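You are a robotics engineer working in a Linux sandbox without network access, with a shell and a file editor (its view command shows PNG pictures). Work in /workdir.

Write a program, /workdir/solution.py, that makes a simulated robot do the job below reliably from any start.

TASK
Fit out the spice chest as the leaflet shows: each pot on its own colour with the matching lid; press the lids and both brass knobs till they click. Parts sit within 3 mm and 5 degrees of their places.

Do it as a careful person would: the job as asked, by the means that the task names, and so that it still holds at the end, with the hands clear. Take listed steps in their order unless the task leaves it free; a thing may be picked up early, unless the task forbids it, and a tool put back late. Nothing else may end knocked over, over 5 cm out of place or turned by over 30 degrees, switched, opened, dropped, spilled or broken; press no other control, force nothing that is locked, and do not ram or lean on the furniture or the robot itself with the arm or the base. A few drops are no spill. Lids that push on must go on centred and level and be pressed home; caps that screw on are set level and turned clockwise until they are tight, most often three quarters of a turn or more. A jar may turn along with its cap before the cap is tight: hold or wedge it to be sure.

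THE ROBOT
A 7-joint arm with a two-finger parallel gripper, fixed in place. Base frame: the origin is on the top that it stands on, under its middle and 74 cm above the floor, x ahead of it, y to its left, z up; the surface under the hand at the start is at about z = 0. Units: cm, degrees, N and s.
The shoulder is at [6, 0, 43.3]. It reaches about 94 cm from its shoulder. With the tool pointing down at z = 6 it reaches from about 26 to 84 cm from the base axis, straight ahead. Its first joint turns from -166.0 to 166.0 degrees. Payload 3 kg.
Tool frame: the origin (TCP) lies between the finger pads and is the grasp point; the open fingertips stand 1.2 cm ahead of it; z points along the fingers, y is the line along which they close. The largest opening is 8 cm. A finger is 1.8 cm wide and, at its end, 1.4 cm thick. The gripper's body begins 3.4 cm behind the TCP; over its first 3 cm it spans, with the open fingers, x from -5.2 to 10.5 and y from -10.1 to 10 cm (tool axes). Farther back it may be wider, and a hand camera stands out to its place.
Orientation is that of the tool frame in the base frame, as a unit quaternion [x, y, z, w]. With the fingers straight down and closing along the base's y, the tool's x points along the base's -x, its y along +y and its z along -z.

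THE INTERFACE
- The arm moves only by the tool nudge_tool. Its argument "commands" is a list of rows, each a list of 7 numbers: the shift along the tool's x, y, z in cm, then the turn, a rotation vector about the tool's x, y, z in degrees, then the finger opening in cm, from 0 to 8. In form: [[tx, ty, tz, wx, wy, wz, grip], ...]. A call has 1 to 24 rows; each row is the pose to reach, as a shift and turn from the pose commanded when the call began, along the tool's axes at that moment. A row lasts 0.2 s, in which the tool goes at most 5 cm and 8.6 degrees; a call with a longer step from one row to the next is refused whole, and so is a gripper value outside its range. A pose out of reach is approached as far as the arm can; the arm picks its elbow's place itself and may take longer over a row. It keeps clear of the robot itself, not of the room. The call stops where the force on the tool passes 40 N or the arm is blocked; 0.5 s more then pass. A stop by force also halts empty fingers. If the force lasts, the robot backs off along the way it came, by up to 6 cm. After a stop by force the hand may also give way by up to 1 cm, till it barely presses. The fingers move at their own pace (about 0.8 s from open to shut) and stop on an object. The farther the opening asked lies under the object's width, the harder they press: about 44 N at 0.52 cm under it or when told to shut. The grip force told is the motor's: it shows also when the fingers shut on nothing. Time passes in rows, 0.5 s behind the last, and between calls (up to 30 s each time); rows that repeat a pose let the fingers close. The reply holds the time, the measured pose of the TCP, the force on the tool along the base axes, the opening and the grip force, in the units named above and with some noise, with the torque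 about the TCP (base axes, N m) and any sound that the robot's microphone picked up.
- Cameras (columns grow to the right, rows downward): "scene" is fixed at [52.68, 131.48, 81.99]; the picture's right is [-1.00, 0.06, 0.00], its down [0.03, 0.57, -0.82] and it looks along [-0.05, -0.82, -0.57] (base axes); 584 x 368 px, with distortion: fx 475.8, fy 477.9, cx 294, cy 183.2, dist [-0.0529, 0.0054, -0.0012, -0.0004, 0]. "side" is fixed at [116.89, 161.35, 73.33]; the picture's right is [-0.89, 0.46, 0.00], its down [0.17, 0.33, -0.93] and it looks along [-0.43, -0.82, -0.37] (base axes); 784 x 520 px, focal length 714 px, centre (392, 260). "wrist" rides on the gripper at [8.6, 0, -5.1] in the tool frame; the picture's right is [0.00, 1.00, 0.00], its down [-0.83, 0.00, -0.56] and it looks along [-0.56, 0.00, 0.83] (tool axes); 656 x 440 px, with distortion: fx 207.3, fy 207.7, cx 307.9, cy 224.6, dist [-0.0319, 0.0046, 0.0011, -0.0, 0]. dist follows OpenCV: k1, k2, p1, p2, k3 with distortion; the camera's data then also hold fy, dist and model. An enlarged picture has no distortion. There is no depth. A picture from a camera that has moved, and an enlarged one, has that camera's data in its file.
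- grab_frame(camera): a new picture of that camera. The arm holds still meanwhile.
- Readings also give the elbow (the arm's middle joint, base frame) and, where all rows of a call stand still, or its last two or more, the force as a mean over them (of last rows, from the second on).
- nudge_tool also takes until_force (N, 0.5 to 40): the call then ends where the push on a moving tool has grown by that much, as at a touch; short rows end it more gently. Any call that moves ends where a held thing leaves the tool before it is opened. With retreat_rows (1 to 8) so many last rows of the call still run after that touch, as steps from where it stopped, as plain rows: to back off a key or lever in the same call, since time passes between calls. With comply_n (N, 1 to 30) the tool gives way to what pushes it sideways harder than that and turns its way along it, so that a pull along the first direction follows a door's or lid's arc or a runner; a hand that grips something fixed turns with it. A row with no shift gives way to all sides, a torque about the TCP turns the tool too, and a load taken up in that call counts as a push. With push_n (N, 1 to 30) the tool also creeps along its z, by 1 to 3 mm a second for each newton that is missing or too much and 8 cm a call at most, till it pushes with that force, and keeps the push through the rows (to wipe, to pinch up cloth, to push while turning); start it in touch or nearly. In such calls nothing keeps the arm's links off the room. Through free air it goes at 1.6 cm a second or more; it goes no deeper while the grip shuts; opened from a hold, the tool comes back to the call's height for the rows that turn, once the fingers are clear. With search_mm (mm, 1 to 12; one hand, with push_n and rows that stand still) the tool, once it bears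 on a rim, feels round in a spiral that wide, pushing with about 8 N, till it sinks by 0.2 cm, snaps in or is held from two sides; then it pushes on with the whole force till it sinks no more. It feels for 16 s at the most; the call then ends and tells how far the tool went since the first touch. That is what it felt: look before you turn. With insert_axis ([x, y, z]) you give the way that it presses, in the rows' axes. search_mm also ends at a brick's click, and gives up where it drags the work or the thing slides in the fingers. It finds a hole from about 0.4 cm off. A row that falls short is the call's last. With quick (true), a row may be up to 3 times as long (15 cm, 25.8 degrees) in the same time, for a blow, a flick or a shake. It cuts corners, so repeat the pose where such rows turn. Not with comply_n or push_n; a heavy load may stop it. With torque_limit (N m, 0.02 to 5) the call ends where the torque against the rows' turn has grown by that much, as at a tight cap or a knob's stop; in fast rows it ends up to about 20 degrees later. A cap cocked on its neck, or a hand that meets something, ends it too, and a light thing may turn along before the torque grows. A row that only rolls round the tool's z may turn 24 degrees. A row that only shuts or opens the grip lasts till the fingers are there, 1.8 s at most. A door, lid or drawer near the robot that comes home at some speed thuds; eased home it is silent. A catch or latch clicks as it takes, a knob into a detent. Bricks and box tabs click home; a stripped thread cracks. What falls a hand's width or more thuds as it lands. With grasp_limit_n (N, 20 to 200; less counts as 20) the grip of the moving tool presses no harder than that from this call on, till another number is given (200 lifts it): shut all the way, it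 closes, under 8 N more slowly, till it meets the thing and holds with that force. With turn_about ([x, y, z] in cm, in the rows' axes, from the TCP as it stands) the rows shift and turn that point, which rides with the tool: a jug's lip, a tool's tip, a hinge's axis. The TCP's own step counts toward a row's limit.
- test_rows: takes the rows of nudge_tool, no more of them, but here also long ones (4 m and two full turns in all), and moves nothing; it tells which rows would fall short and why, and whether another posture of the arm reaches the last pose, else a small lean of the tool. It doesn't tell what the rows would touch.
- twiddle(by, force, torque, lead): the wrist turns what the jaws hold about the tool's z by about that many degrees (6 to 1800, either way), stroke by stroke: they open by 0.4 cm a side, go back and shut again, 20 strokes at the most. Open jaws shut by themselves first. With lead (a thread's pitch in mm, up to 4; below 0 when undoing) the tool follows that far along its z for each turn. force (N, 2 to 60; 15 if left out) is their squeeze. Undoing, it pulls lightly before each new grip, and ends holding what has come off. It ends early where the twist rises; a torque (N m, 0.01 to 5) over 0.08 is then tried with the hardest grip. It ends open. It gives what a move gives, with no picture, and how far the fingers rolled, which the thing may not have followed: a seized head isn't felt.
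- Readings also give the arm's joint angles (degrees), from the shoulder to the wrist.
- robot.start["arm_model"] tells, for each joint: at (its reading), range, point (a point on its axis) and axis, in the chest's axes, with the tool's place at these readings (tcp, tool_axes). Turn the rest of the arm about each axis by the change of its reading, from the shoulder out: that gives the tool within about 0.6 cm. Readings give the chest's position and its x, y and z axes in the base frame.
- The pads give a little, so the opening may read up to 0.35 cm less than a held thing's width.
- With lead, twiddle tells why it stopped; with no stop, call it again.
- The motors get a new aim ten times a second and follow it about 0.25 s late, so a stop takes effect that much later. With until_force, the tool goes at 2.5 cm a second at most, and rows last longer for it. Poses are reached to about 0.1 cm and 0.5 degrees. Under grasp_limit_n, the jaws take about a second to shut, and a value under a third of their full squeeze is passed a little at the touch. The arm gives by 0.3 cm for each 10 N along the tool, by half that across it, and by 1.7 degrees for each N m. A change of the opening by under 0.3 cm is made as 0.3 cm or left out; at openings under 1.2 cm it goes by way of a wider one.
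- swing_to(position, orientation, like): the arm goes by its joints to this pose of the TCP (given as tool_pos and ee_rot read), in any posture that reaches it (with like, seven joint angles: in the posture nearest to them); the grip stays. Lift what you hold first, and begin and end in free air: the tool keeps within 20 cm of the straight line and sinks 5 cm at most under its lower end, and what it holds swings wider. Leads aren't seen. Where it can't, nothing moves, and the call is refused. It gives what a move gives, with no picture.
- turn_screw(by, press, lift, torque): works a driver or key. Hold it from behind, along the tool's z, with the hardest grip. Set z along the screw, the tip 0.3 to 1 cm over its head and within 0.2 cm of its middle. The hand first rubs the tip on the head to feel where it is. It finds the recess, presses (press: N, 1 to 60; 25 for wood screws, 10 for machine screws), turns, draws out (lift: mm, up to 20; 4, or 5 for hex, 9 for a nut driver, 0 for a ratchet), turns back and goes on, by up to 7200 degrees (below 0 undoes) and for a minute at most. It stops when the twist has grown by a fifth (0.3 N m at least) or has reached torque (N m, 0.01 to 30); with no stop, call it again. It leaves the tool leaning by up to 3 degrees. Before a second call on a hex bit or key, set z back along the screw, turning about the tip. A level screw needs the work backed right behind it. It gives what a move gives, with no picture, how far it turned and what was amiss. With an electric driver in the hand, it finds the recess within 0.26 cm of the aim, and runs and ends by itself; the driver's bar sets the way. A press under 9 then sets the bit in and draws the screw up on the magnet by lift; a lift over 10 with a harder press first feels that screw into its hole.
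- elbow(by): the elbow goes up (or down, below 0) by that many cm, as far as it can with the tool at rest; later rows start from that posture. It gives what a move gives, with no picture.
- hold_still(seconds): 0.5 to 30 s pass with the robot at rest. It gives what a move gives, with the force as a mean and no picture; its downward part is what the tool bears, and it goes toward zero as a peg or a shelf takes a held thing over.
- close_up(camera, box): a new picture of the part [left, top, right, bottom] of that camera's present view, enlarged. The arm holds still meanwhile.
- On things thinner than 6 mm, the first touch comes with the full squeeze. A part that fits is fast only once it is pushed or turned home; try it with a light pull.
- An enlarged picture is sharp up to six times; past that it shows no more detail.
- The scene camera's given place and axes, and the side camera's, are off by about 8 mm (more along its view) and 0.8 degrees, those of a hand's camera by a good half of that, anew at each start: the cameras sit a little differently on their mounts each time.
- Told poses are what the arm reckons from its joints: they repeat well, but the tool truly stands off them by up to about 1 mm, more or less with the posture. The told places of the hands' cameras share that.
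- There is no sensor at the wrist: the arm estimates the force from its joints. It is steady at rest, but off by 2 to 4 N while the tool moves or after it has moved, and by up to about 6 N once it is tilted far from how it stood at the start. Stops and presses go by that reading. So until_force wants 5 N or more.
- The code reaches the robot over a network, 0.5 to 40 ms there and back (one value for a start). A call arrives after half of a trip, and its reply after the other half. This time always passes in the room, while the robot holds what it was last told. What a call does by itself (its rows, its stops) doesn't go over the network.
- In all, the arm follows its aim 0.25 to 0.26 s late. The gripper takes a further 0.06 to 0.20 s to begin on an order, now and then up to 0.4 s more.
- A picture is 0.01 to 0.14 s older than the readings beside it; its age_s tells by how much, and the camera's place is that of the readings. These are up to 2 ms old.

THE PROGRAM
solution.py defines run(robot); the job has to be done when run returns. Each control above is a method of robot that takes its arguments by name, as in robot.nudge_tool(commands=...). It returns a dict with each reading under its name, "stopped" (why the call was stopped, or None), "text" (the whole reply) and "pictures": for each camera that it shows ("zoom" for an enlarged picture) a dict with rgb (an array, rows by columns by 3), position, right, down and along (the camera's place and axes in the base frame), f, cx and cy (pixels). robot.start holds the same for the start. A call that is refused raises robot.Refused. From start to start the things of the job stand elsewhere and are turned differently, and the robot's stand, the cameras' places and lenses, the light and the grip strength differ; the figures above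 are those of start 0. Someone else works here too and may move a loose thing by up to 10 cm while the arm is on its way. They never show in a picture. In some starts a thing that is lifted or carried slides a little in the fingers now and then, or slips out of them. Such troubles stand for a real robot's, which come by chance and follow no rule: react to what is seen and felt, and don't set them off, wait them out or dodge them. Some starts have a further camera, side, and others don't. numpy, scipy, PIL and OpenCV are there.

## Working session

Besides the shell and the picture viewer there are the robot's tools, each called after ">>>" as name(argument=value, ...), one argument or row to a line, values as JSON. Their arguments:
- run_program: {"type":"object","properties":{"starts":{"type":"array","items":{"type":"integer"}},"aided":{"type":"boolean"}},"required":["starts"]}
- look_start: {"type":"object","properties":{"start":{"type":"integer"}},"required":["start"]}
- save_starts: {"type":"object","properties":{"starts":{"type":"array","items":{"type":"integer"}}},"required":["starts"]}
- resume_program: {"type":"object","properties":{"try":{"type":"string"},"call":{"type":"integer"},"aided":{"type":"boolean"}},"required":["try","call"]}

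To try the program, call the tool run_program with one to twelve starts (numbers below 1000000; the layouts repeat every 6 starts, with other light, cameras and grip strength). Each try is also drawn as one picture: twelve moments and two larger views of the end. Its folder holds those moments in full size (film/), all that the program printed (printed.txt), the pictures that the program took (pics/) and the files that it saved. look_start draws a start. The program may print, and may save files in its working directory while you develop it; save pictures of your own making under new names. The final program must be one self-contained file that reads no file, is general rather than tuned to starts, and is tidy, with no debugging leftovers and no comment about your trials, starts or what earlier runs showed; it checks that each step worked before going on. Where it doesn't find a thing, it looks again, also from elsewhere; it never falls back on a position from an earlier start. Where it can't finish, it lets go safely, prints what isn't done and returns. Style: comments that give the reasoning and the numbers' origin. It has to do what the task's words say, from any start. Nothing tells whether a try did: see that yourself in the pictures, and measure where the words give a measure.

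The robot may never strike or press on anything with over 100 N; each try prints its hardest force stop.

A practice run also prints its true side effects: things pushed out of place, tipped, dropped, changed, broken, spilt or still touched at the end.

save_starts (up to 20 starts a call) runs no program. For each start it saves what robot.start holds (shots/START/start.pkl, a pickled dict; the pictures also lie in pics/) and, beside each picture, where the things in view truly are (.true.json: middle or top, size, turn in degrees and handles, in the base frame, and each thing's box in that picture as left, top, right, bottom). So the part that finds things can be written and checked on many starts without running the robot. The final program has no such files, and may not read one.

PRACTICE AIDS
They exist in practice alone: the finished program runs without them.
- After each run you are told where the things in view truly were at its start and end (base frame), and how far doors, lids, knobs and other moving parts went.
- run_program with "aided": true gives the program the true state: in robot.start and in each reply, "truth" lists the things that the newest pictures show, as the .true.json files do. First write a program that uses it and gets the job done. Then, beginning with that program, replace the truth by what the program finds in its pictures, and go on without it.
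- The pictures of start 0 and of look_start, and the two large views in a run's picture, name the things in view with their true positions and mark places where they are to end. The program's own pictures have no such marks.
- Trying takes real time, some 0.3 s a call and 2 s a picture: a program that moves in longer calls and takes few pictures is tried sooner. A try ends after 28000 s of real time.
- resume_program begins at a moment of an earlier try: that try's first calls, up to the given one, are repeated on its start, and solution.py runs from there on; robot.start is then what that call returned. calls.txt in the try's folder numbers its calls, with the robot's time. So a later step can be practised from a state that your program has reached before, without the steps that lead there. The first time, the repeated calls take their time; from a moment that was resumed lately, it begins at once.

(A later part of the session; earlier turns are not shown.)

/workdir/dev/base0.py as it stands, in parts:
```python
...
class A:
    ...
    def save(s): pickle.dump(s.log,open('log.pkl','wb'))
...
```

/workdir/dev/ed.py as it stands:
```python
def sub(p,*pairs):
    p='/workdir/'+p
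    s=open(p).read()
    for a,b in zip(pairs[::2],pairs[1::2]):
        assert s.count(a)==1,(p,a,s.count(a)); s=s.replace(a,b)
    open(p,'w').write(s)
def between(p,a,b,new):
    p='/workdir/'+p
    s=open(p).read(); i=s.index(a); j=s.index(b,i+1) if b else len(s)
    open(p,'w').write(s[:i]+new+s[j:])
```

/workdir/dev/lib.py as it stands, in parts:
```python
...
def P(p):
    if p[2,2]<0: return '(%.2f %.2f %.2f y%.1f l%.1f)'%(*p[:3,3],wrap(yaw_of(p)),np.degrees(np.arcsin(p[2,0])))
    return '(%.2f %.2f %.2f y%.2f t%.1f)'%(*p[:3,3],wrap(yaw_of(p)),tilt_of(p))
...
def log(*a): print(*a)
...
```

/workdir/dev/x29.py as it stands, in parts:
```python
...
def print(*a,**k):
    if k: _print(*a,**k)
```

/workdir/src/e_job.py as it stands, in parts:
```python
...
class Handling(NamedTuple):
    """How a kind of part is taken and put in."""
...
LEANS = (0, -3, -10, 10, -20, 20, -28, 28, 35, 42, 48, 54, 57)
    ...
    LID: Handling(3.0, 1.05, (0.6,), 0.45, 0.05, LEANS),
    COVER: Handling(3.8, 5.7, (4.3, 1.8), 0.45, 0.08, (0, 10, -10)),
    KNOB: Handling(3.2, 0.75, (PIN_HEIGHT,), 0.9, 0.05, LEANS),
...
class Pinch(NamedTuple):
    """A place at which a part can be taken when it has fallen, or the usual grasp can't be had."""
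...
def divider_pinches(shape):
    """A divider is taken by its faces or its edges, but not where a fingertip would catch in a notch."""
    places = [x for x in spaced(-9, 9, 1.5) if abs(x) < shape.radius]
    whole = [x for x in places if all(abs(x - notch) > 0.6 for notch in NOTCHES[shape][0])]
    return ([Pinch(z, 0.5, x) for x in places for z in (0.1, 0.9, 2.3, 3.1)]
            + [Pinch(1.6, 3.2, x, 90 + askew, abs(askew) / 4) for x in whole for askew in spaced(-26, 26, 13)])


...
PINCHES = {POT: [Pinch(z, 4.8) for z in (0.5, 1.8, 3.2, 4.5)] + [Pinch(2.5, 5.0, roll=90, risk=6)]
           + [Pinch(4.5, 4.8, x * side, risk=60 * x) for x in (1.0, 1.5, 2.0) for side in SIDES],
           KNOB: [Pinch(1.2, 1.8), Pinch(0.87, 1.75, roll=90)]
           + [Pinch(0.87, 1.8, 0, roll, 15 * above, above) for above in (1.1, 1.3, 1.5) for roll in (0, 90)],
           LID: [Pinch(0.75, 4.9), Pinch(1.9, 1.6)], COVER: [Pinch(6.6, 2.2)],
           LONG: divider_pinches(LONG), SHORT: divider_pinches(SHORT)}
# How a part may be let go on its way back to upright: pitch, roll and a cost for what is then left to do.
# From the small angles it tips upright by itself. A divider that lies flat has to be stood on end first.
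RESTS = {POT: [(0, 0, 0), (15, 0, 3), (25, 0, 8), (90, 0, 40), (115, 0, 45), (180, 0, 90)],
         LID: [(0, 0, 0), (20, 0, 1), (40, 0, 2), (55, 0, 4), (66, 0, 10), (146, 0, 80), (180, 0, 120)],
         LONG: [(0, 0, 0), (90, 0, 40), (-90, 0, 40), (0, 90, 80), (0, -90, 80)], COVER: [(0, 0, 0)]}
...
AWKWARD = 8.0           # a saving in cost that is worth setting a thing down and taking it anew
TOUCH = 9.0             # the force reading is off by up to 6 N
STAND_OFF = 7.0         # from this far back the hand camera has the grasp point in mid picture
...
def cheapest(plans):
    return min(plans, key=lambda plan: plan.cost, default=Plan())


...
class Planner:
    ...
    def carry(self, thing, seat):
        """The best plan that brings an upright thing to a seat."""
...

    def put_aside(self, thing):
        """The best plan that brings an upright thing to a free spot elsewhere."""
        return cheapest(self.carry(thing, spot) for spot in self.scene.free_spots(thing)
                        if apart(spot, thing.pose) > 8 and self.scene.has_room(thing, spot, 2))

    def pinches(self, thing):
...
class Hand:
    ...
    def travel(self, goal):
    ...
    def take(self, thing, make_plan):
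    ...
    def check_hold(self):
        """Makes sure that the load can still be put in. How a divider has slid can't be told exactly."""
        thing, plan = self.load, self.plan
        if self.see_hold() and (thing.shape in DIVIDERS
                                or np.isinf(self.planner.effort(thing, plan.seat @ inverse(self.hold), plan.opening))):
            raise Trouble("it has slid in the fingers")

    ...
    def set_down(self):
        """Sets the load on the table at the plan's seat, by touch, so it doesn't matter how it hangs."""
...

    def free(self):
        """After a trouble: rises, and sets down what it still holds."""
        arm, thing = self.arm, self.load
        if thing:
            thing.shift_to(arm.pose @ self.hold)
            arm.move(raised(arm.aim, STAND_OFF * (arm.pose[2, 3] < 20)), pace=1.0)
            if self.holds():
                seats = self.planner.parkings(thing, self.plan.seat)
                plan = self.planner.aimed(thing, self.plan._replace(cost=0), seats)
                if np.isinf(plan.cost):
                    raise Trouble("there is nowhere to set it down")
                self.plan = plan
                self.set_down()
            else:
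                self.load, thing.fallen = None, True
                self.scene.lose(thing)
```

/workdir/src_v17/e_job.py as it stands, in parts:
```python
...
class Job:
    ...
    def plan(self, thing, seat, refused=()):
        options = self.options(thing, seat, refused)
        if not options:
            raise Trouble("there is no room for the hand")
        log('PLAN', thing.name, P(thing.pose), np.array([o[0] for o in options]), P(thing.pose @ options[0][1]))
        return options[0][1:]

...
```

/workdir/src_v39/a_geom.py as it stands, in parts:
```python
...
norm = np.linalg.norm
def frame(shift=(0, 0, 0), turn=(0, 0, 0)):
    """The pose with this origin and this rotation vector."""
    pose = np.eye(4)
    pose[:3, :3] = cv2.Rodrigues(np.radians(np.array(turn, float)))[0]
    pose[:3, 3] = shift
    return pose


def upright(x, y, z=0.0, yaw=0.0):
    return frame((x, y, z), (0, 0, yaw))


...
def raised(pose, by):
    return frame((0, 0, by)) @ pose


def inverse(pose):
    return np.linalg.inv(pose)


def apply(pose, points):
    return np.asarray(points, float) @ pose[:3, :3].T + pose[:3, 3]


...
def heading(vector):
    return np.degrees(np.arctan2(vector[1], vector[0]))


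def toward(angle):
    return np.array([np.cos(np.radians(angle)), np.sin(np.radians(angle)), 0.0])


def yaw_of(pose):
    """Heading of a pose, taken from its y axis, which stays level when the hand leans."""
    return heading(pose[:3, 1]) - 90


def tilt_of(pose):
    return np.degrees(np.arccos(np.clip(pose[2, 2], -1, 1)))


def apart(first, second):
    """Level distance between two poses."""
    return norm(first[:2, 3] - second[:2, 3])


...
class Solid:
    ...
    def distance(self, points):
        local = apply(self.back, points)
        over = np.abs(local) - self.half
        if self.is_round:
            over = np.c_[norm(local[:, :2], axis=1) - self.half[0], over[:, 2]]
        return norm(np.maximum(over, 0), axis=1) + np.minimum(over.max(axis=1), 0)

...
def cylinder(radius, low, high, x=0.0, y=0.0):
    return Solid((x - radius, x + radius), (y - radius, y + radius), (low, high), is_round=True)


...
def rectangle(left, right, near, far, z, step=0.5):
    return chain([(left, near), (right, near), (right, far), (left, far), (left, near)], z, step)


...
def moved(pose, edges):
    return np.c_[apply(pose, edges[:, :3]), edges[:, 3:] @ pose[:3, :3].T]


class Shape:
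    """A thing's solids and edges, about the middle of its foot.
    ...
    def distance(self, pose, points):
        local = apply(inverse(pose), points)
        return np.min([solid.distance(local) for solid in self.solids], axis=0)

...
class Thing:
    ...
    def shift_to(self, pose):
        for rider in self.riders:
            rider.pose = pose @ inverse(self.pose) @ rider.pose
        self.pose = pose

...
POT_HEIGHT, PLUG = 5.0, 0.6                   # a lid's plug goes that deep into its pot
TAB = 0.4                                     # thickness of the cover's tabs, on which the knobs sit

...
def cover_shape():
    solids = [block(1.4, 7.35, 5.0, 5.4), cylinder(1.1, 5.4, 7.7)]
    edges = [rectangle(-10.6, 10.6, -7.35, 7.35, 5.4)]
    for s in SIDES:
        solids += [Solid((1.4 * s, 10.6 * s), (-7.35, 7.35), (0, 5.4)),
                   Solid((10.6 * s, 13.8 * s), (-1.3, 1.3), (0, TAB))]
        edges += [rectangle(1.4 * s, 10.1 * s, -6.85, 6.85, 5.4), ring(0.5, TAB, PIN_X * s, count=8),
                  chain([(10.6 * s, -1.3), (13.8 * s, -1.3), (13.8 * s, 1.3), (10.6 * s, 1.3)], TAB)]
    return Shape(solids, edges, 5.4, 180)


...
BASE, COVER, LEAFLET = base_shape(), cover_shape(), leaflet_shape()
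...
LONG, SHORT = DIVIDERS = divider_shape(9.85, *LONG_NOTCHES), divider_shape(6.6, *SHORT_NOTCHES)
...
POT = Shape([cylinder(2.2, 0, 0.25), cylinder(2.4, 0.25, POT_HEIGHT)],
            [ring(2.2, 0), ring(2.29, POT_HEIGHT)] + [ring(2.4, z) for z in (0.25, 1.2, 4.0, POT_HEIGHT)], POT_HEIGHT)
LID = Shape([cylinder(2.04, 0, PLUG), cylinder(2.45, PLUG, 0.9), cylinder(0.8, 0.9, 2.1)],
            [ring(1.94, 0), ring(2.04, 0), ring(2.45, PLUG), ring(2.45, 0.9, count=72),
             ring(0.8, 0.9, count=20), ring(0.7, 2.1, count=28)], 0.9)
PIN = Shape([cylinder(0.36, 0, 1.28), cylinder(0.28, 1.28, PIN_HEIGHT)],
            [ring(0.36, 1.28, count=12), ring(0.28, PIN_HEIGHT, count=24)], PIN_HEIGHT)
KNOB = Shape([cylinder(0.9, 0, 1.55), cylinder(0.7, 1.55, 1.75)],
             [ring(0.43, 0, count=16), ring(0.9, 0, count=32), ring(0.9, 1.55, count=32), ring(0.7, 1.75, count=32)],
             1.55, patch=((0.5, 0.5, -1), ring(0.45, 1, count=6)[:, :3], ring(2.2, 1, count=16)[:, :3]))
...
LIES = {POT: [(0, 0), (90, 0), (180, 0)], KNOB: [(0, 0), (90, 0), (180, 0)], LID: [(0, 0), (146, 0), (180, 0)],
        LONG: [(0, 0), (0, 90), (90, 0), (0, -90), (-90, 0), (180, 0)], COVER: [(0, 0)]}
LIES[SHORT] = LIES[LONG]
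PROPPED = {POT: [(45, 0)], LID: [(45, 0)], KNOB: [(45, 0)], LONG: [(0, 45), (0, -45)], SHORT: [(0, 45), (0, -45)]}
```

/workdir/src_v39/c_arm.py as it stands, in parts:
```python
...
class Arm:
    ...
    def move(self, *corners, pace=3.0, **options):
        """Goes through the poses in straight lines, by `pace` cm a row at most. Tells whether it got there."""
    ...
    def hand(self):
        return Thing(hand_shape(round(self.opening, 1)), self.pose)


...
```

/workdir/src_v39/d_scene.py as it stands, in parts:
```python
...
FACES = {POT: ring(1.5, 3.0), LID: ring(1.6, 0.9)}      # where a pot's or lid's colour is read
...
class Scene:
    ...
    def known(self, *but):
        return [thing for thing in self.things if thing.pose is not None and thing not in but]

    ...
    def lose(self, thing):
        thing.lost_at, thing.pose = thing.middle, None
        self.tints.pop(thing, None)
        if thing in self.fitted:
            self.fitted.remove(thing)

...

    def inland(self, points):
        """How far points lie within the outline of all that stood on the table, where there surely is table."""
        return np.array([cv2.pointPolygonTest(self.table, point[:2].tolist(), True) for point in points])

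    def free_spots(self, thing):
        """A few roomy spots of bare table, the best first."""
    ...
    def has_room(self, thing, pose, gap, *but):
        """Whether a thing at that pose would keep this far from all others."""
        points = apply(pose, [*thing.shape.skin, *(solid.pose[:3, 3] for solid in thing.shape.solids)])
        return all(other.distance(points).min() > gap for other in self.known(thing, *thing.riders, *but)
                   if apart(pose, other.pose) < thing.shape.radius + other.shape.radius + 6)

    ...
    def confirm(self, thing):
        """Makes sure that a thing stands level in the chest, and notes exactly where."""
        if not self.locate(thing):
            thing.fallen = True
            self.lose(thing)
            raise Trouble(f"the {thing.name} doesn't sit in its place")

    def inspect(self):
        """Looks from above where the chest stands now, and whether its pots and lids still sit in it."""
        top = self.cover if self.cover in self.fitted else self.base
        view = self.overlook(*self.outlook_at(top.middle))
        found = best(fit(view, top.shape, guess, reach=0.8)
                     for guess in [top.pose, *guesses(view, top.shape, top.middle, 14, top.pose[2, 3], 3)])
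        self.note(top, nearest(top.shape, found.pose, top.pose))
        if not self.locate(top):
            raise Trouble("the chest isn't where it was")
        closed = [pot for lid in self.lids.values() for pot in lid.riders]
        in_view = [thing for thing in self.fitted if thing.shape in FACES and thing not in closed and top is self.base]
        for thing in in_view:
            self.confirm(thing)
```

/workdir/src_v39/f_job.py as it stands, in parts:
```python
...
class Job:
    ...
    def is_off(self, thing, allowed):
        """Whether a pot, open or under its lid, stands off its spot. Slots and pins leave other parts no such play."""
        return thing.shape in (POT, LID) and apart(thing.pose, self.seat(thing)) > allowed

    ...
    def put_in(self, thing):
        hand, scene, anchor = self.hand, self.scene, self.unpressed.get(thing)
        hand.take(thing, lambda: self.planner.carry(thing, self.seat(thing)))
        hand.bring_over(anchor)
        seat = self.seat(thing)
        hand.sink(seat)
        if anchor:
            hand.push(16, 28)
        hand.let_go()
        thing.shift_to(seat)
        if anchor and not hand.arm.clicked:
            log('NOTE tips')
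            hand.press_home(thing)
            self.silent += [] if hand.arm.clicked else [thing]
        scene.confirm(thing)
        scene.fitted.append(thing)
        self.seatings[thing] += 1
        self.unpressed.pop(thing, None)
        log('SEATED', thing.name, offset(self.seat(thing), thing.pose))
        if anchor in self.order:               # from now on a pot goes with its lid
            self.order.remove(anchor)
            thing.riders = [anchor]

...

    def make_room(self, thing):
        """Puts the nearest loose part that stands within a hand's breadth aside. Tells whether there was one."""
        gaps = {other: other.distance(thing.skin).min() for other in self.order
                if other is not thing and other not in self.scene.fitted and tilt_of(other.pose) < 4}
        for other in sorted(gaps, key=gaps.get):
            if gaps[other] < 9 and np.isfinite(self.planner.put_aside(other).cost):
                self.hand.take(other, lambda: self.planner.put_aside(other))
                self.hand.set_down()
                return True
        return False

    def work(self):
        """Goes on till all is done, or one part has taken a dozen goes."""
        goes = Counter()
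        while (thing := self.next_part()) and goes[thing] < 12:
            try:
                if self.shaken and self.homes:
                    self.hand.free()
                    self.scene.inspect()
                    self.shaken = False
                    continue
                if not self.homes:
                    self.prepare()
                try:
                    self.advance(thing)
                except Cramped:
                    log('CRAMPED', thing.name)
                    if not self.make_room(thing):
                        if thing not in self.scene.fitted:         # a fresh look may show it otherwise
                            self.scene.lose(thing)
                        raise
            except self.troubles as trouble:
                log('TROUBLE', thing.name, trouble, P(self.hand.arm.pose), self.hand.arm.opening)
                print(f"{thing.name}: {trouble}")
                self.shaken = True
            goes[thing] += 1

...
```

```bash
cd /workdir; awk '$2>700 && $2<900' runs/045_start75/calls.txt | awk '{printf "%s:%s:%s ", $1,$2,substr($4,1,3); if (NF>4) {for(i=5;i<=NF;i++) printf "%s ", $i}}' | fold -w 220; echo; cat runs/045_start75/pics/998_zoom.json | head -c 600
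```

```text
488:700.5:nud 489:700.5:clo 490:702.0:nud 491:703.9:nud 492:703.9:clo 493:705.2:nud 494:707.0:nud 495:707.0:clo 496:710.0:nud 497:710.0:clo 498:712.4:nud 499:712.4:clo 500:715.6:nud 501:716.5:nud 502:717.6:nud 503:717.6:
clo 504:740.3:nud 505:742.2:swi 506:743.0:swi 507:743.0:gra 508:743.0:clo 509:743.4:tes 510:747.1:nud 511:747.1:clo 512:748.7:nud 513:748.7:clo 514:750.7:nud 515:750.7:clo 516:752.7:swi 517:754.6:swi 518:754.6:clo 519:75
5.1:gra 520:756.2:clo 521:757.4:nud 522:760.3:nud 523:762.2:nud 524:762.2:clo 525:765.3:nud 526:765.3:clo 527:767.7:nud 528:767.7:clo 529:770.9:nud 530:775.4:nud 531:776.5:nud 532:777.6:nud 533:777.7:clo 534:780.5:nud 53
5:782.4:swi 536:782.4:gra 537:782.5:clo 538:783.0:tes 539:786.7:nud 540:786.7:clo 541:788.3:nud 542:788.3:clo 543:790.1:nud 544:792.1:hol 545:794.0:nud 546:795.3:nud 547:797.3:swi 548:797.4:gra 549:797.7:clo 550:798.8:cl
o 551:799.1:clo 552:799.5:clo 553:799.9:clo 554:800.3:clo 555:802.6:swi 556:802.6:gra 557:802.7:clo 558:805.7:swi 559:805.8:gra 560:805.8:clo 561:807.1:clo 562:807.8:clo 563:809.7:clo 564:810.5:clo 565:812.1:clo 566:813.
5:clo 567:814.4:clo 568:815.4:clo 569:816.9:clo 570:818.0:clo 571:818.7:clo 572:819.7:clo 573:820.8:clo 574:824.4:swi 575:824.4:gra 576:824.5:clo 577:826.7:clo 578:828.2:clo 579:829.6:clo 580:831.0:clo 581:832.1:clo 582:
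833.1:clo 583:834.1:clo 584:836.0:clo 585:838.0:clo 586:839.5:clo 587:840.5:clo 588:842.3:clo 589:843.3:clo 590:846.7:swi 591:846.7:gra 592:846.8:clo 593:849.0:clo 594:851.0:clo 595:851.3:clo 596:852.2:clo 597:854.6:clo 
598:856.7:clo 599:857.6:clo 600:858.3:clo 601:859.3:clo 602:860.2:clo 603:861.0:clo 604:862.1:clo 605:865.6:swi 606:865.6:gra 607:865.6:clo 608:868.1:swi 609:868.1:gra 610:868.2:clo 611:868.7:clo 612:870.3:clo 613:871.0:
clo 614:873.0:clo 615:873.8:clo 616:875.3:clo 617:876.2:clo 618:877.7:clo 619:879.4:clo 620:880.4:clo 621:882.2:clo 622:882.9:clo 623:883.8:clo 624:884.6:clo 625:886.4:clo 626:889.0:swi 627:889.1:gra 628:889.1:clo 629:89
3.5:swi 630:896.0:swi 631:896.1:gra 632:896.1:clo 633:897.8:clo 634:898.3:clo 
{"position": [5.04, 33.08, 39.65], "right": [-0.9996, -0.028, 0.0036], "down": [-0.0277, 0.9968, 0.074], "along": [-0.0057, 0.0738, -0.9973], "f": 734.4, "cx": -174.3, "cy": 162.8, "age_s": 0.049}
```

```bash
cd /workdir; ls runs/045_start75/pics | grep png | sort -n | awk -F_ '$1>=525 && $1<=575' | tr '\n' ' '; cat mont.py | head -30; cat dev/ends.py
```

```text
525_zoom.png 527_zoom.png 529_zoom.png 530_wrist.png 531_zoom.png 536_zoom.png 539_zoom.png 542_zoom.png 544_zoom.png 546_zoom.png 550_zoom.png 555_wrist.png 556_zoom.png 559_zoom.png 561_zoom.png 563_zoom.png 566_zoom.png 567_wrist.png 568_zoom.png 572_zoom.png 574_zoom.png import sys
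from PIL import Image
out=sys.argv[1]; n=int(sys.argv[2]); ims=[Image.open(f) for f in sys.argv[3:]]
w=max(i.size[0] for i in ims);h=max(i.size[1] for i in ims)
M=Image.new('RGB',(w*n,h*((len(ims)+n-1)//n)))
for k,i in enumerate(ims): M.paste(i,(k%n*w,k//n*h))
M.save('/workdir/pics/'+out+'.png')
# ends.py RUN starts : per try, the chest in the last film frame, and the program's last picture (second knob)
import sys,glob,cv2,json,numpy as np
run=sys.argv[1]; ims=[]
for s in sys.argv[2:]:
    d=f'/workdir/runs/{run}_start{s}'
    f=cv2.imread(sorted(glob.glob(d+'/film/*.png'))[-1]); h,w=f.shape[:2]
    f=cv2.resize(f[int(.28*h):int(.72*h),int(.33*w):int(.67*w)],(290,230),interpolation=cv2.INTER_CUBIC)
    z=cv2.imread(sorted(glob.glob(d+'/pics/*zoom.png'),key=lambda p:int(p.split('/')[-1].split('_')[0]))[-1]); h,w=z.shape[:2]
    z=cv2.resize(z[:,w//2-140:w//2+140],(146,230))
    ims.append(cv2.putText(np.hstack([f,z]),s,(4,18),0,.6,(0,255,255),2))
while len(ims)%3: ims.append(ims[0]*0)
cv2.imwrite('/workdir/pics/ends.png',np.vstack([np.hstack(ims[i:i+3]) for i in range(0,len(ims),3)]))
```

```bash
cd /workdir; cat > dev/mm.py <<'EOF'
# mm.py try ncol scale n1 n2 ... : montage of a try's own pictures
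import sys,glob,cv2,numpy as np
d='/workdir/runs/'+sys.argv[1]+'/pics/'; n=int(sys.argv[2]); s=float(sys.argv[3]); ims=[]
for k in sys.argv[4:]:
    f=[p for p in glob.glob(d+'%03d_*.png'%int(k))][0]
    im=cv2.resize(cv2.imread(f),(int(656*s),int(440*s)),interpolation=cv2.INTER_AREA)
    ims.append(cv2.putText(im,k,(4,18),0,.6,(0,255,255),2))
while len(ims)%n: ims.append(ims[0]*0)
cv2.imwrite('/workdir/pics/a.png',np.vstack([np.hstack(ims[i:i+n]) for i in range(0,len(ims),n)]))
EOF
python3 dev/mm.py 045_start75 4 0.45 546 550 555 556 559 561 563 566 567 568 572 574
```

```text
(no output)
```

View /workdir/pics/a.png

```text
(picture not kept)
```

```bash
cd /workdir; L=$(ls runs/045_start75/pics | grep png | sort -n | awk -F_ '$1>=576 && $1<=612 {print $1}' | head -12 | tr '\n' ' '); echo $L; python3 dev/mm.py 045_start75 4 0.45 $L
```

```text
576 581 585 586 589 591 597 598 599 600 601 602
```

View /workdir/pics/a.png

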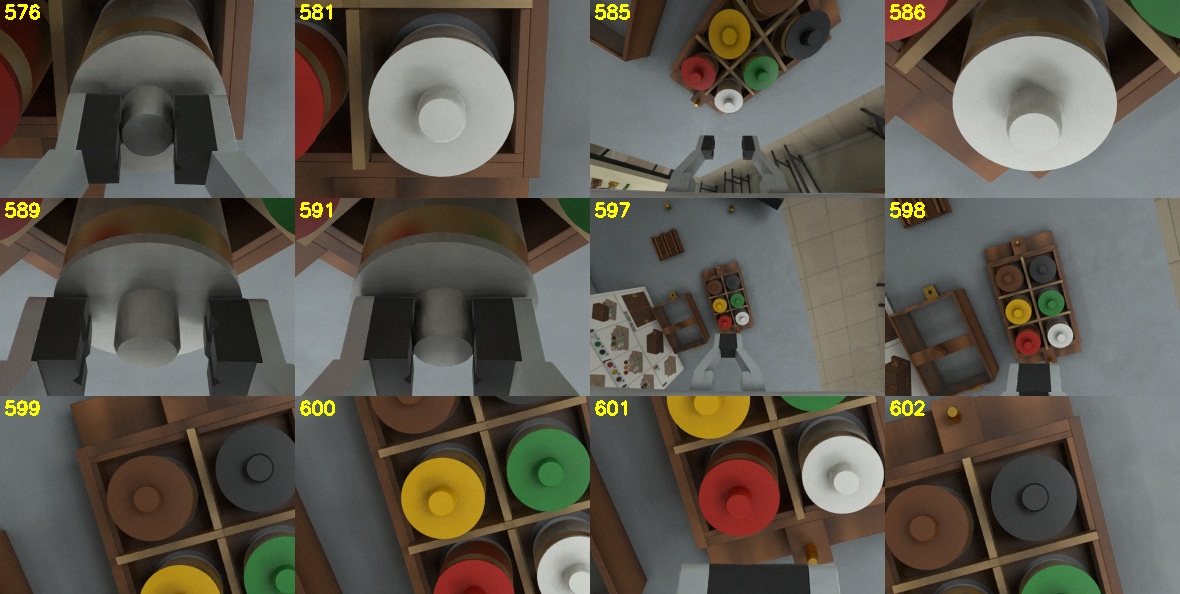

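```bash
cd /workdir; for s in 77 81; do awk '$1>=270 && $1<=345' runs/045_start$s/calls.txt | awk '{printf "%s:%s:%s ", $1,$2,substr($4,1,3)}' | fold -w 220; echo;  ls runs/045_start$s/pics | grep wrist.png | sort -n | awk -F_ '$1>=280 && $1<=400 {printf "%s ",$1}'; echo; done
```

```text
270:302.8:nud 271:302.8:clo 272:306.1:nud 273:306.1:clo 274:309.6:nud 275:312.3:nud 276:312.4:clo 277:314.4:nud 278:315.6:nud 279:315.6:clo 280:318.2:nud 281:320.4:swi 282:320.4:gra 283:320.5:clo 284:320.8:tes 285:324.3:
nud 286:324.4:clo 287:326.2:nud 288:326.2:clo 289:328.2:nud 290:328.3:clo 291:331.9:swi 292:331.9:clo 293:332.4:clo 294:334.0:nud 295:337.1:nud 296:339.0:nud 297:339.1:clo 298:342.1:nud 299:342.1:clo 300:345.7:nud 301:34
8.5:nud 302:348.5:clo 303:350.0:nud 304:351.1:nud 305:351.1:clo 306:358.7:nud 307:361.4:swi 308:361.4:gra 309:361.5:clo 310:361.9:tes 311:365.6:nud 312:365.6:clo 313:367.6:nud 314:367.6:clo 315:369.7:nud 316:369.8:clo 31
7:372.7:swi 318:372.7:clo 319:373.3:gra 320:374.9:nud 321:378.0:nud 322:379.8:nud 323:379.8:clo 324:383.0:nud 325:383.0:clo 326:386.6:nud 327:389.3:nud 328:389.3:clo 329:391.3:nud 330:392.4:nud 331:392.5:clo 332:400.9:nu
d 333:404.3:swi 334:404.3:gra 335:404.4:clo 336:404.8:tes 337:408.5:nud 338:408.5:clo 339:410.1:nud 340:413.9:nud 341:415.0:swi 342:415.1:gra 343:415.1:clo 344:417.4:nud 345:422.5:swi 
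284 295 318 346 358 374 383 387 395 398 
270:288.2:clo 271:292.5:nud 272:294.6:swi 273:294.6:gra 274:294.6:clo 275:295.1:tes 276:298.8:nud 277:298.8:clo 278:300.6:nud 279:300.6:clo 280:302.7:nud 281:302.7:clo 282:305.9:swi 283:305.9:clo 284:306.5:clo 285:308.1:
nud 286:311.2:nud 287:312.9:nud 288:312.9:clo 289:316.1:nud 290:316.2:clo 291:319.7:nud 292:322.4:nud 293:322.5:clo 294:323.9:nud 295:325.1:nud 296:325.1:clo 297:331.6:nud 298:333.9:swi 299:334.0:gra 300:334.0:clo 301:33
4.4:tes 302:338.1:nud 303:338.1:clo 304:340.1:nud 305:340.1:clo 306:342.2:nud 307:342.2:clo 308:344.9:swi 309:344.9:clo 310:345.5:gra 311:347.0:nud 312:350.1:nud 313:351.9:nud 314:351.9:clo 315:355.2:nud 316:355.2:clo 31
7:358.8:nud 318:361.6:nud 319:361.6:clo 320:363.5:nud 321:364.6:nud 322:364.7:clo 323:381.4:nud 324:385.5:swi 325:385.5:gra 326:385.6:clo 327:387.8:nud 328:393.0:swi 329:393.0:gra 330:393.4:clo 331:394.4:clo 332:394.9:cl
o 333:395.3:clo 334:395.8:clo 335:396.2:clo 336:398.8:swi 337:398.8:gra 338:398.9:clo 339:401.2:swi 340:401.2:gra 341:404.1:swi 342:404.2:gra 343:404.5:clo 344:437.0:swi 345:437.0:gra 
290 307 335 347 364 368 376 379 382 386 394 397 399 
```

```bash
cd /workdir; python3 dev/mm.py 045_start77 3 0.6 346 358 374 383 387 395; cp pics/a.png pics/b.png; python3 dev/mm.py 045_start81 3 0.6 335 347 364; python3 mont.py c 1 pics/b.png pics/a.png; python3 -c "
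from PIL import Image
i=Image.open('/workdir/pics/c.png'); i.crop((0,0,i.size[0],int(i.size[1]*.75))).save('/workdir/pics/c.png')"
```

```text
(no output)
```

View /workdir/pics/c.png

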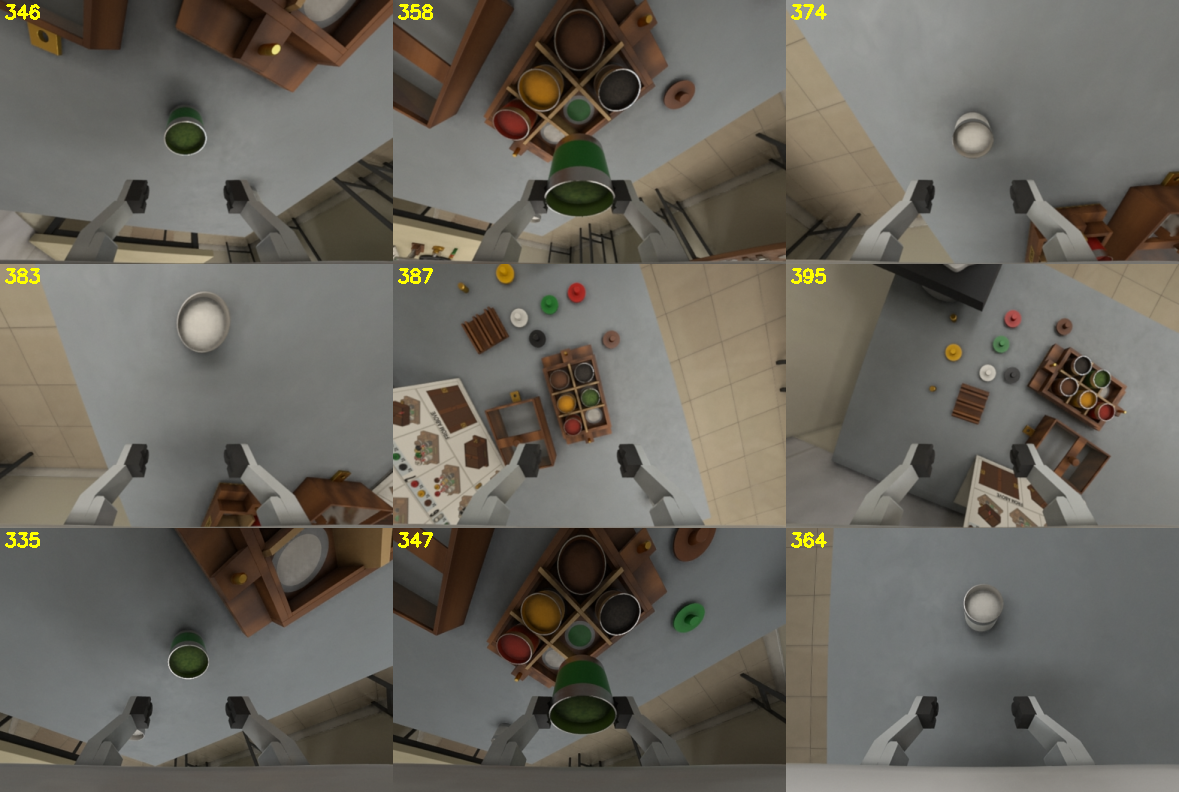

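```bash
cd /workdir; for d in runs/03[149]_* runs/041_*; do [ -f $d/log.txt ] && echo -n "$(grep -c 'SEATED.* lid' $d/log.txt)/$(grep -c 'SEATED.* pot' $d/log.txt) "; done; echo; grep -h 'SEATED.* lid' runs/039_*/log.txt runs/041_*/log.txt | sed 's/.*\[//; s/\]//' | python3 -c "
import sys,numpy as np
a=np.loadtxt(sys.stdin); d=np.hypot(a[:,0],a[:,1]); print(len(d),np.quantile(d,[.5,.9,.97,1]))"; grep -n "riders" src/*.py; cat dev/p2.py; cat dev/ed.py; grep -n "POT\b" src/*.py | cut -c1-110
```

```text
7/6 6/6 6/6 6/6 6/6 6/6 6/6 6/6 6/6 6/6 6/6 6/6 7/6 7/6 6/6 10/6 6/6 6/7 7/6 7/6 6/7 6/6 6/6 7/6 6/6 6/6 5/4 4/4 6/5 5/6 
113 [0.11401754 0.19641108 0.24957434 0.36769553]
src/a_geom.py:244:        self.riders = []                      # the things that move with it
src/a_geom.py:250:        for rider in self.riders:
src/d_scene.py:68:        self.fitted = self.base.riders = [*self.pins]
src/d_scene.py:213:        return all(other.distance(points).min() > gap for other in self.known(thing, *thing.riders, *but)
src/d_scene.py:409:        closed = [pot for lid in self.lids.values() for pot in lid.riders]
src/e_job.py:114:        gaps = np.array([2 * points[:, 2]] + [other.distance(points) for other in self.scene.known(thing, *thing.riders)
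src/e_job.py:244:            carried = [self.load, *self.load.riders]
src/f_job.py:71:            thing.riders = [anchor]
import lib
from lib import *
def setup(s):
    class Rb: start=pickle.load(open(f'../shots/{s}/start.pkl','rb')); Refused=KeyError
    job=Job(Rb); S=job.scene
    T={(t['name'],str(t['centre'])):t for c in glob.glob(f'../shots/{s}/pics/*.true.json') for t in json.load(open(c))['things']}.values()
    sh=iter(S.dividers[1:])
    for t in T:
        n=t['name']; yaw=[v for k,v in t.items() if 'yaw' in k or 'turn' in k][0]
        th=S.base if 'base' in n else S.cover if 'cover' in n else S.dividers[0] if 'long' in n else next(sh) if 'short' in n else (S.lids if 'lid' in n else S.pots)[n.split()[0]]
        th.pose=upright(*t['centre'][:2],.5*('divider' in n),yaw)
    S.rack.pose=upright(*np.mean([d.middle for d in S.dividers],0)[:2],0,yaw_of(S.dividers[0].pose)); S.things.append(S.rack); S.woods=[(.72,0)]
    S.table=cv2.convexHull(np.vstack([(0,0,0)]+[t.skin for t in S.known(S.stand)])[:,:2].astype(np.float32))
    return job,S
if __name__=='__main__':
  job,S=setup(4)
  for th,lies in ((S.dividers[0],[(0,90),(0,60),(0,180)]),(S.dividers[1],[(0,90),(0,-90)]),(S.pots['red'],[(90,0),(180,0)]),(S.lids['red'],[(180,0),(146,0)]),(S.knobs[0],[(90,0),(180,0)])):
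    old=th.pose
    for a in lies:
        th.pose=upright(56,-8,0,np.random.uniform(0,360))@th.shape.lying(*a); out=[]
        for k in range(4):
            t=time.time(); p=job.planner.turn_up(th)
            if p.seat is None: out.append('NONE'); break
            out.append('c%.1f l%.0f>l%.0f t%.0f x%.1f %.0fs'%(p.cost,*(np.degrees(np.arcsin(q[2,0])) for q in (th.pose@p.grasp,p.seat@p.grasp)),tilt_of(p.seat),p.seat[2,0],time.time()-t)); th.pose=p.seat
            if tilt_of(p.seat)<70: break
        print(th.name,a,out)
    th.pose=old
def sub(p,*pairs):
    p='/workdir/'+p
    s=open(p).read()
    for a,b in zip(pairs[::2],pairs[1::2]):
        assert s.count(a)==1,(p,a,s.count(a)); s=s.replace(a,b)
    open(p,'w').write(s)
def between(p,a,b,new):
    p='/workdir/'+p
    s=open(p).read(); i=s.index(a); j=s.index(b,i+1) if b else len(s)
    open(p,'w').write(s[:i]+new+s[j:])
src/a_geom.py:351:POT = Shape([cylinder(2.2, 0, 0.25), cylinder(2.4, 0.25, POT_HEIGHT)],
src/a_geom.py:368:LIES = {POT: [(0, 0), (90, 0), (180, 0)], KNOB: [(0, 0), (90, 0), (180, 0)], LID: [(0, 0), (
src/a_geom.py:371:PROPPED = {POT: [(45, 0)], LID: [(45, 0)], KNOB: [(45, 0)], LONG: [(0, 45), (0, -45)], SHORT
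src/d_scene.py:14:FACES = {POT: ring(1.5, 3.0), LID: ring(1.6, 0.9)}      # where a pot's or lid's colour is r
src/d_scene.py:61:        self.pots = {colour: Thing(POT, name=f"{colour} pot") for colour in COLOURS}
src/d_scene.py:270:        things = self.known() if shape is POT else self.known(self.rack)
src/e_job.py:19:    POT: Handling(6.0, 3.6, (3.2,), 0.45, 0.07, LEANS),
src/e_job.py:46:PINCHES = {POT: [Pinch(z, 4.8) for z in (0.5, 1.8, 3.2, 4.5)] + [Pinch(2.5, 5.0, roll=90, risk
src/e_job.py:54:RESTS = {POT: [(0, 0, 0), (15, 0, 3), (25, 0, 8), (90, 0, 40), (115, 0, 45), (180, 0, 90)],
src/e_job.py:57:RESTS[SHORT], RESTS[KNOB] = RESTS[LONG], RESTS[POT]
src/f_job.py:43:        return thing.shape in (POT, LID) and apart(thing.pose, self.seat(thing)) > allowed
```

```bash
cd /workdir; cat > /tmp/e1.py <<'EOF'
import sys; sys.path.insert(0,'/workdir/dev')
from ed import *
sub('src/a_geom.py',
'''PIN = Shape([cylinder(0.36''','''ON_POT = upright(0, 0, POT_HEIGHT - PLUG)                                   # a lid's pose on its pot
CLOSED_POT = Shape([*POT.solids, cylinder(2.45, POT_HEIGHT, 5.3), cylinder(0.8, 5.3, 6.5)],
                   [POT.edges, moved(ON_POT, LID.edges)], 5.3)
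POTS = POT, CLOSED_POT
PIN = Shape([cylinder(0.36''',
'''LIES[SHORT] = LIES[LONG]
PROPPED = {POT: [(45, 0)], LID: [(45, 0)], KNOB: [(45, 0)], LONG: [(0, 45), (0, -45)], SHORT: [(0, 45), (0, -45)]}''',
'''LIES[SHORT], LIES[CLOSED_POT] = LIES[LONG], LIES[POT]
PROPPED = dict.fromkeys((*POTS, LID, KNOB), [(45, 0)]) | dict.fromkeys(DIVIDERS, [(0, 45), (0, -45)])''',
'''TAB = 0.4  ''','''COVER_INSIDE = 10.1                           # from the cover's middle to the inside of its end walls
TAB = 0.4  ''',
'rectangle(1.4 * s, 10.1 * s,','rectangle(1.4 * s, COVER_INSIDE * s,')
sub('src/d_scene.py',
'self.known(thing, *thing.riders, *but)','self.known(thing, *but)',
'if shape is POT else','if shape in POTS else',
'''    def inland(self, points):''','''    def join(self, pot, lid):
        """Notes that a lid is fast on its pot: from now on the two are one part."""
        pot.shape, pot.pose = CLOSED_POT, lid.pose @ inverse(ON_POT)
        for things in (self.things, self.parts, self.fitted):
            things.remove(lid)

    def inland(self, points):''',
'''        closed = [pot for lid in self.lids.values() for pot in lid.riders]
        in_view = [thing for thing in self.fitted if thing.shape in FACES and thing not in closed and top is self.base]
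        for thing in in_view:
            self.confirm(thing)''','''        for pot in self.pots.values():
            if pot in self.fitted and top is self.base:
                self.confirm(pot)''',
'whether its pots and lids still sit in it','whether its pots still sit in it')
sub('src/e_job.py',
'''    COVER: Handling(3.8, 5.7, (4.3, 1.8), 0.45, 0.08, (0, 10, -10)),''',
'''    CLOSED_POT: Handling(3.0, 5.45, (3.2,), 0.45, 0.05, LEANS),
    COVER: Handling(3.8, 5.7, (4.3, 1.8), 0.45, 0.08, (0, 10, -10, 28, 42)),''',
'''           LONG: divider_pinches(LONG), SHORT: divider_pinches(SHORT)}
''','''           LONG: divider_pinches(LONG), SHORT: divider_pinches(SHORT)}
PINCHES[CLOSED_POT] = PINCHES[POT] + [Pinch(6.3, 1.6)]
''',
'RESTS[SHORT], RESTS[KNOB] = RESTS[LONG], RESTS[POT]','RESTS[SHORT], RESTS[KNOB], RESTS[CLOSED_POT] = RESTS[LONG], RESTS[POT], RESTS[POT]',
'''TOUCH = 9.0 ''','''EASY_REACH = 83.0       # from the shoulder's axis; at a pot's height the arm is stretched out at 86
TOUCH = 9.0 ''',
'''        gaps = np.array([2 * points[:, 2]] + [other.distance(points) for other in self.scene.known(thing, *thing.riders)''',
'''        gaps = np.array([2 * points[:, 2]] + [other.distance(points) for other in self.scene.known(thing)''',
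'''            carried = [self.load, *self.load.riders]''','''            carried = [self.load]''',
'''    def put_aside(self, thing):
        """The best plan that brings an upright thing to a free spot elsewhere."""
        return cheapest(self.carry(thing, spot) for spot in self.scene.free_spots(thing)
                        if apart(spot, thing.pose) > 8 and self.scene.has_room(thing, spot, 2))
''','''    def put_aside(self, thing, points, gap):
        """The best plan that brings an upright thing to a free spot, that far from the points."""
        return cheapest(self.carry(thing, spot) for spot in self.scene.free_spots(thing)
                        if thing.shape.distance(spot, points).min() > gap and self.scene.has_room(thing, spot, 2))

    def sweeps(self, thing):
        """The ways of drawing a small, far thing nearer under the cover: the cover's pose round it, and its pull."""
        scene, cover, away = self.scene, self.scene.cover, (thing.middle - self.arm.shoulder)[:2]
        if thing.shape.period or norm(away) < EASY_REACH + 2 or cover in scene.fitted:
            return
        for turn in (0, -10, 10, -20, 20, -30, 30, -40, 40):
            # Pushed at a quarter of its height, it slides rather than tips. The wall comes down 1 cm beyond it.
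            rim = upright(*thing.middle * (1, 1, 0.5), heading(away) + turn)
            far = rim @ upright(apply(inverse(rim), thing.skin)[:, 0].max() + 1 - COVER_INSIDE, 0)
            pull = frame(rim[:3, 0] * (EASY_REACH - norm(away)) / toward(turn)[0])
            if (all(scene.has_room(cover, pose, 1.5, *scene.parts) for pose in (far, pull @ far))
                    and np.isfinite(self.carry(cover, far).cost)):
                yield far, pull
''',
'''    def free(self):''','''    def draw_in(self, thing, far, pull):
        """Lowers the cover over a thing that is out of reach, draws it nearer and puts the cover back."""
        arm, cover = self.arm, self.scene.cover
        self.take(cover, lambda: self.planner.carry(cover, far))
        tool = self.plan.seat @ inverse(self.hold)
        self.plan = self.plan._replace(seat=upright(*cover.pose[:2, 3], 0, yaw_of(cover.pose)))
        self.travel(raised(pull @ tool, STAND_OFF))
        self.check_hold()
        # A wall may stand out there, so all of this way is felt.
        arm.move(raised(tool, STAND_OFF), tool, pull @ tool, pace=0.3, until_force=12)
        arm.move(raised(arm.aim, STAND_OFF), pace=1.0)
        thing.shift_to(pull @ thing.pose)
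        self.set_down()
        self.scene.lose(thing)                 # so that a new look tells how far it came

    def free(self):''')
between('src/f_job.py','    def make_room(self, thing):','    def work(self):','''    def make_room(self, points, gap, *but):
        """Puts aside the nearest loose part that stands within that gap of the points. Tells whether there was one."""
        gaps = {other: other.distance(points).min() for other in self.order
                if other not in (*but, *self.scene.fitted) and tilt_of(other.pose) < 4}
        for other in sorted(gaps, key=gaps.get):
            if gaps[other] < gap and np.isfinite(self.planner.put_aside(other, points, gap).cost):
                self.hand.take(other, lambda: self.planner.put_aside(other, points, gap))
                self.hand.set_down()
                return True
        return False

    def get_at(self, thing):
        """Brings a part within reach, or clears a hand's breadth round it. Tells whether anything could be done."""
        scene, cover = self.scene, self.scene.cover
        sweeps = list(self.planner.sweeps(thing))
        for far, pull in sweeps:
            if all(scene.has_room(cover, pose, 1.5, thing) for pose in (far, pull @ far)):
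                log('DRAW', thing.name, P(thing.pose), P(far), P(pull @ far))
                self.hand.draw_in(thing, far, pull)
                return True
        ways = [np.vstack([apply(far, COVER.skin), apply(pull @ far, COVER.skin)]) for far, pull in sweeps]
        return any(self.make_room(way, 2, thing, cover) for way in ways) or self.make_room(thing.skin, 9, thing)

''')
sub('src/f_job.py',
'''        """Whether a pot, open or under its lid, stands off its spot. Slots and pins leave other parts no such play."""
        return thing.shape in (POT, LID) and''','''        """Whether a pot stands off its spot. Slots and pins leave the other parts no such play."""
        return thing.shape in POTS and''',
'''        if anchor in self.order:               # from now on a pot goes with its lid
            self.order.remove(anchor)
            thing.riders = [anchor]''','''        if thing.shape is LID:
            scene.join(anchor, thing)
            self.order.remove(thing)''',
'if not self.make_room(thing):','if not self.get_at(thing):')
EOF
python3 /tmp/e1.py && ./build.sh && python3 --version && cat dev/lib.py | head -20; cat dev/m8.py | head -30; ls runs/041_start62/*.pkl | head -20
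```

```text
2157 solution.py
Python 3.13.15
import pickle,time,json,sys,glob
exec(''.join(open(f).read() for f in sorted(glob.glob('/workdir/src/*.py'))))
from mlib import save
np.set_printoptions(precision=2,suppress=True,linewidth=200)
def P(p):
    if p[2,2]<0: return '(%.2f %.2f %.2f y%.1f l%.1f)'%(*p[:3,3],wrap(yaw_of(p)),np.degrees(np.arcsin(p[2,0])))
    return '(%.2f %.2f %.2f y%.2f t%.1f)'%(*p[:3,3],wrap(yaw_of(p)),tilt_of(p))
def Q(s,p):
    if p is None: return 'None'
    a=p[:3,0] if s.period else p[:3,2]
    return '(%.1f %.1f %.1f h%.0f e%.0f t%.0f)'%(*s.middle(p),heading(a),np.degrees(np.arcsin(np.clip(a[2],-1,1))),tilt_of(p))
def log(*a): print(*a)
View.n=0
class Run:
    def __init__(s,d):
        s.d=sorted(glob.glob(f'/workdir/runs/*_start{d}'))[-1] if '_' not in str(d) else '/workdir/runs/'+d
        s.c={}; s.F=[] if '/019_' in s.d else pickle.load(open(s.d+'/fits.pkl','rb'))
    def view(s,n):
        k=n//20*20
        if k not in s.c: s.c[k]=pickle.load(open(s.d+'/views%03d.pkl'%k,'rb'))
from lib import *
import lib
from p2 import setup
def restore(R,n=None,s=None):
    fs=sorted(glob.glob(R.d+'/state*.pkl'),key=lambda f:int(f.split('state')[1][:-4])); st=pickle.load(open(fs[n or 0],'rb'))
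    job,S=setup(int(R.d.split('start')[1])%6)
    S.things=[t for t in S.things if t.shape is not RACK]; k=len(S.things)
    for i,(name,sh,pose,fallen,fitted) in enumerate(st['things']):
        if i>=k: S.things.append(Thing(getattr(lib,sh)))
        t=S.things[i]; t.pose,t.fallen=pose,fallen
        if fitted and t not in S.fitted: S.fitted.append(t)
    rs=[t for t in S.things if t.shape is RACK]; S.rack.pose=upright(*np.mean([t.middle for t in rs],0)[:2],0,yaw_of(rs[0].pose)); S.things=[t for t in S.things if t not in rs]+[S.rack]; S.wall=next(t for t in S.things if t.shape is WALL)
    S.table,S.woods,S.camera.error=st['table'],st['woods'],st['error']; S.arm.joints,S.arm.pose,S.arm.opening=st['joints'],st['pose'],st['opening']
    return job,S
if __name__=='__main__':
  lib.log=lambda *a:print(*a) if a[0]=='FALLEN' else 0
  ims=[]
  for r,s,v,sh,xy,gone in [(24,0,244,SHORT,(37,0),3),(24,0,90,LONG,(38,29),1),(24,2,49,LONG,(50,14),1),(24,4,40,LONG,(50,12),1),(24,3,60,LONG,(40,35),1),(24,5,50,LONG,(38,-32),1),(25,10,63,LONG,(43.8,8.3),1),(25,11,47,LONG,(42,-28),1),(25,9,128,SHORT,(34.5,31.5),2),(25,9,109,SHORT,(34.5,31.5),2),(25,6,75,LONG,None,1),(25,8,75,LONG,None,1)][int(sys.argv[1])::2]:
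    R=Run('%03d_start%d'%(r,s)); job,S=setup(s) if r==24 else restore(R)
    if xy is None: xy=sh.middle([f for f in R.F if f[0]==v+1 and f[5]=='tumbled'][0][4][0])[:2]
    D=[S.dividers[0]]+sorted(S.dividers[1:],key=lambda t:-np.sign(gone)*apart(t.pose,S.dividers[0].pose))
    for t in D[:abs(gone)]: t.pose=None
    V=R.view(v); S.camera.look=lambda p=None:R.view(v); S.arm.pose=V.hand.pose
    t=time.time(); f=S.search_fallen(sh,np.array([*xy,0.])); print(s,v,'%.0fs'%(time.time()-t))
    V.keep_to(np.median(S.woods,axis=0)); im=draw(V,[(sh,f.pose,'%.2f'%f.score,())] if f.pose is not None else []); im[cv2.morphologyEx(V.likely,cv2.MORPH_GRADIENT,np.ones((2,2)))>0]=(255,0,255)
    ims.append(cv2.resize(im,(410,275),interpolation=cv2.INTER_AREA))
  cv2.imwrite('../pics/a%s.png'%sys.argv[1],np.vstack([np.hstack(ims[i:i+3]) for i in (0,3)])[...,::-1])
runs/041_start62/fits.pkl
runs/041_start62/state1005.pkl
runs/041_start62/state101.pkl
runs/041_start62/state1018.pkl
runs/041_start62/state1030.pkl
runs/041_start62/state1042.pkl
runs/041_start62/state1054.pkl
runs/041_start62/state1067.pkl
runs/041_start62/state1080.pkl
runs/041_start62/state1093.pkl
runs/041_start62/state1105.pkl
runs/041_start62/state1117.pkl
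runs/041_start62/state1129.pkl
runs/041_start62/state1170.pkl
runs/041_start62/state1195.pkl
runs/041_start62/state1210.pkl
runs/041_start62/state1225.pkl
runs/041_start62/state1241.pkl
runs/041_start62/state1256.pkl
runs/041_start62/state1272.pkl
```

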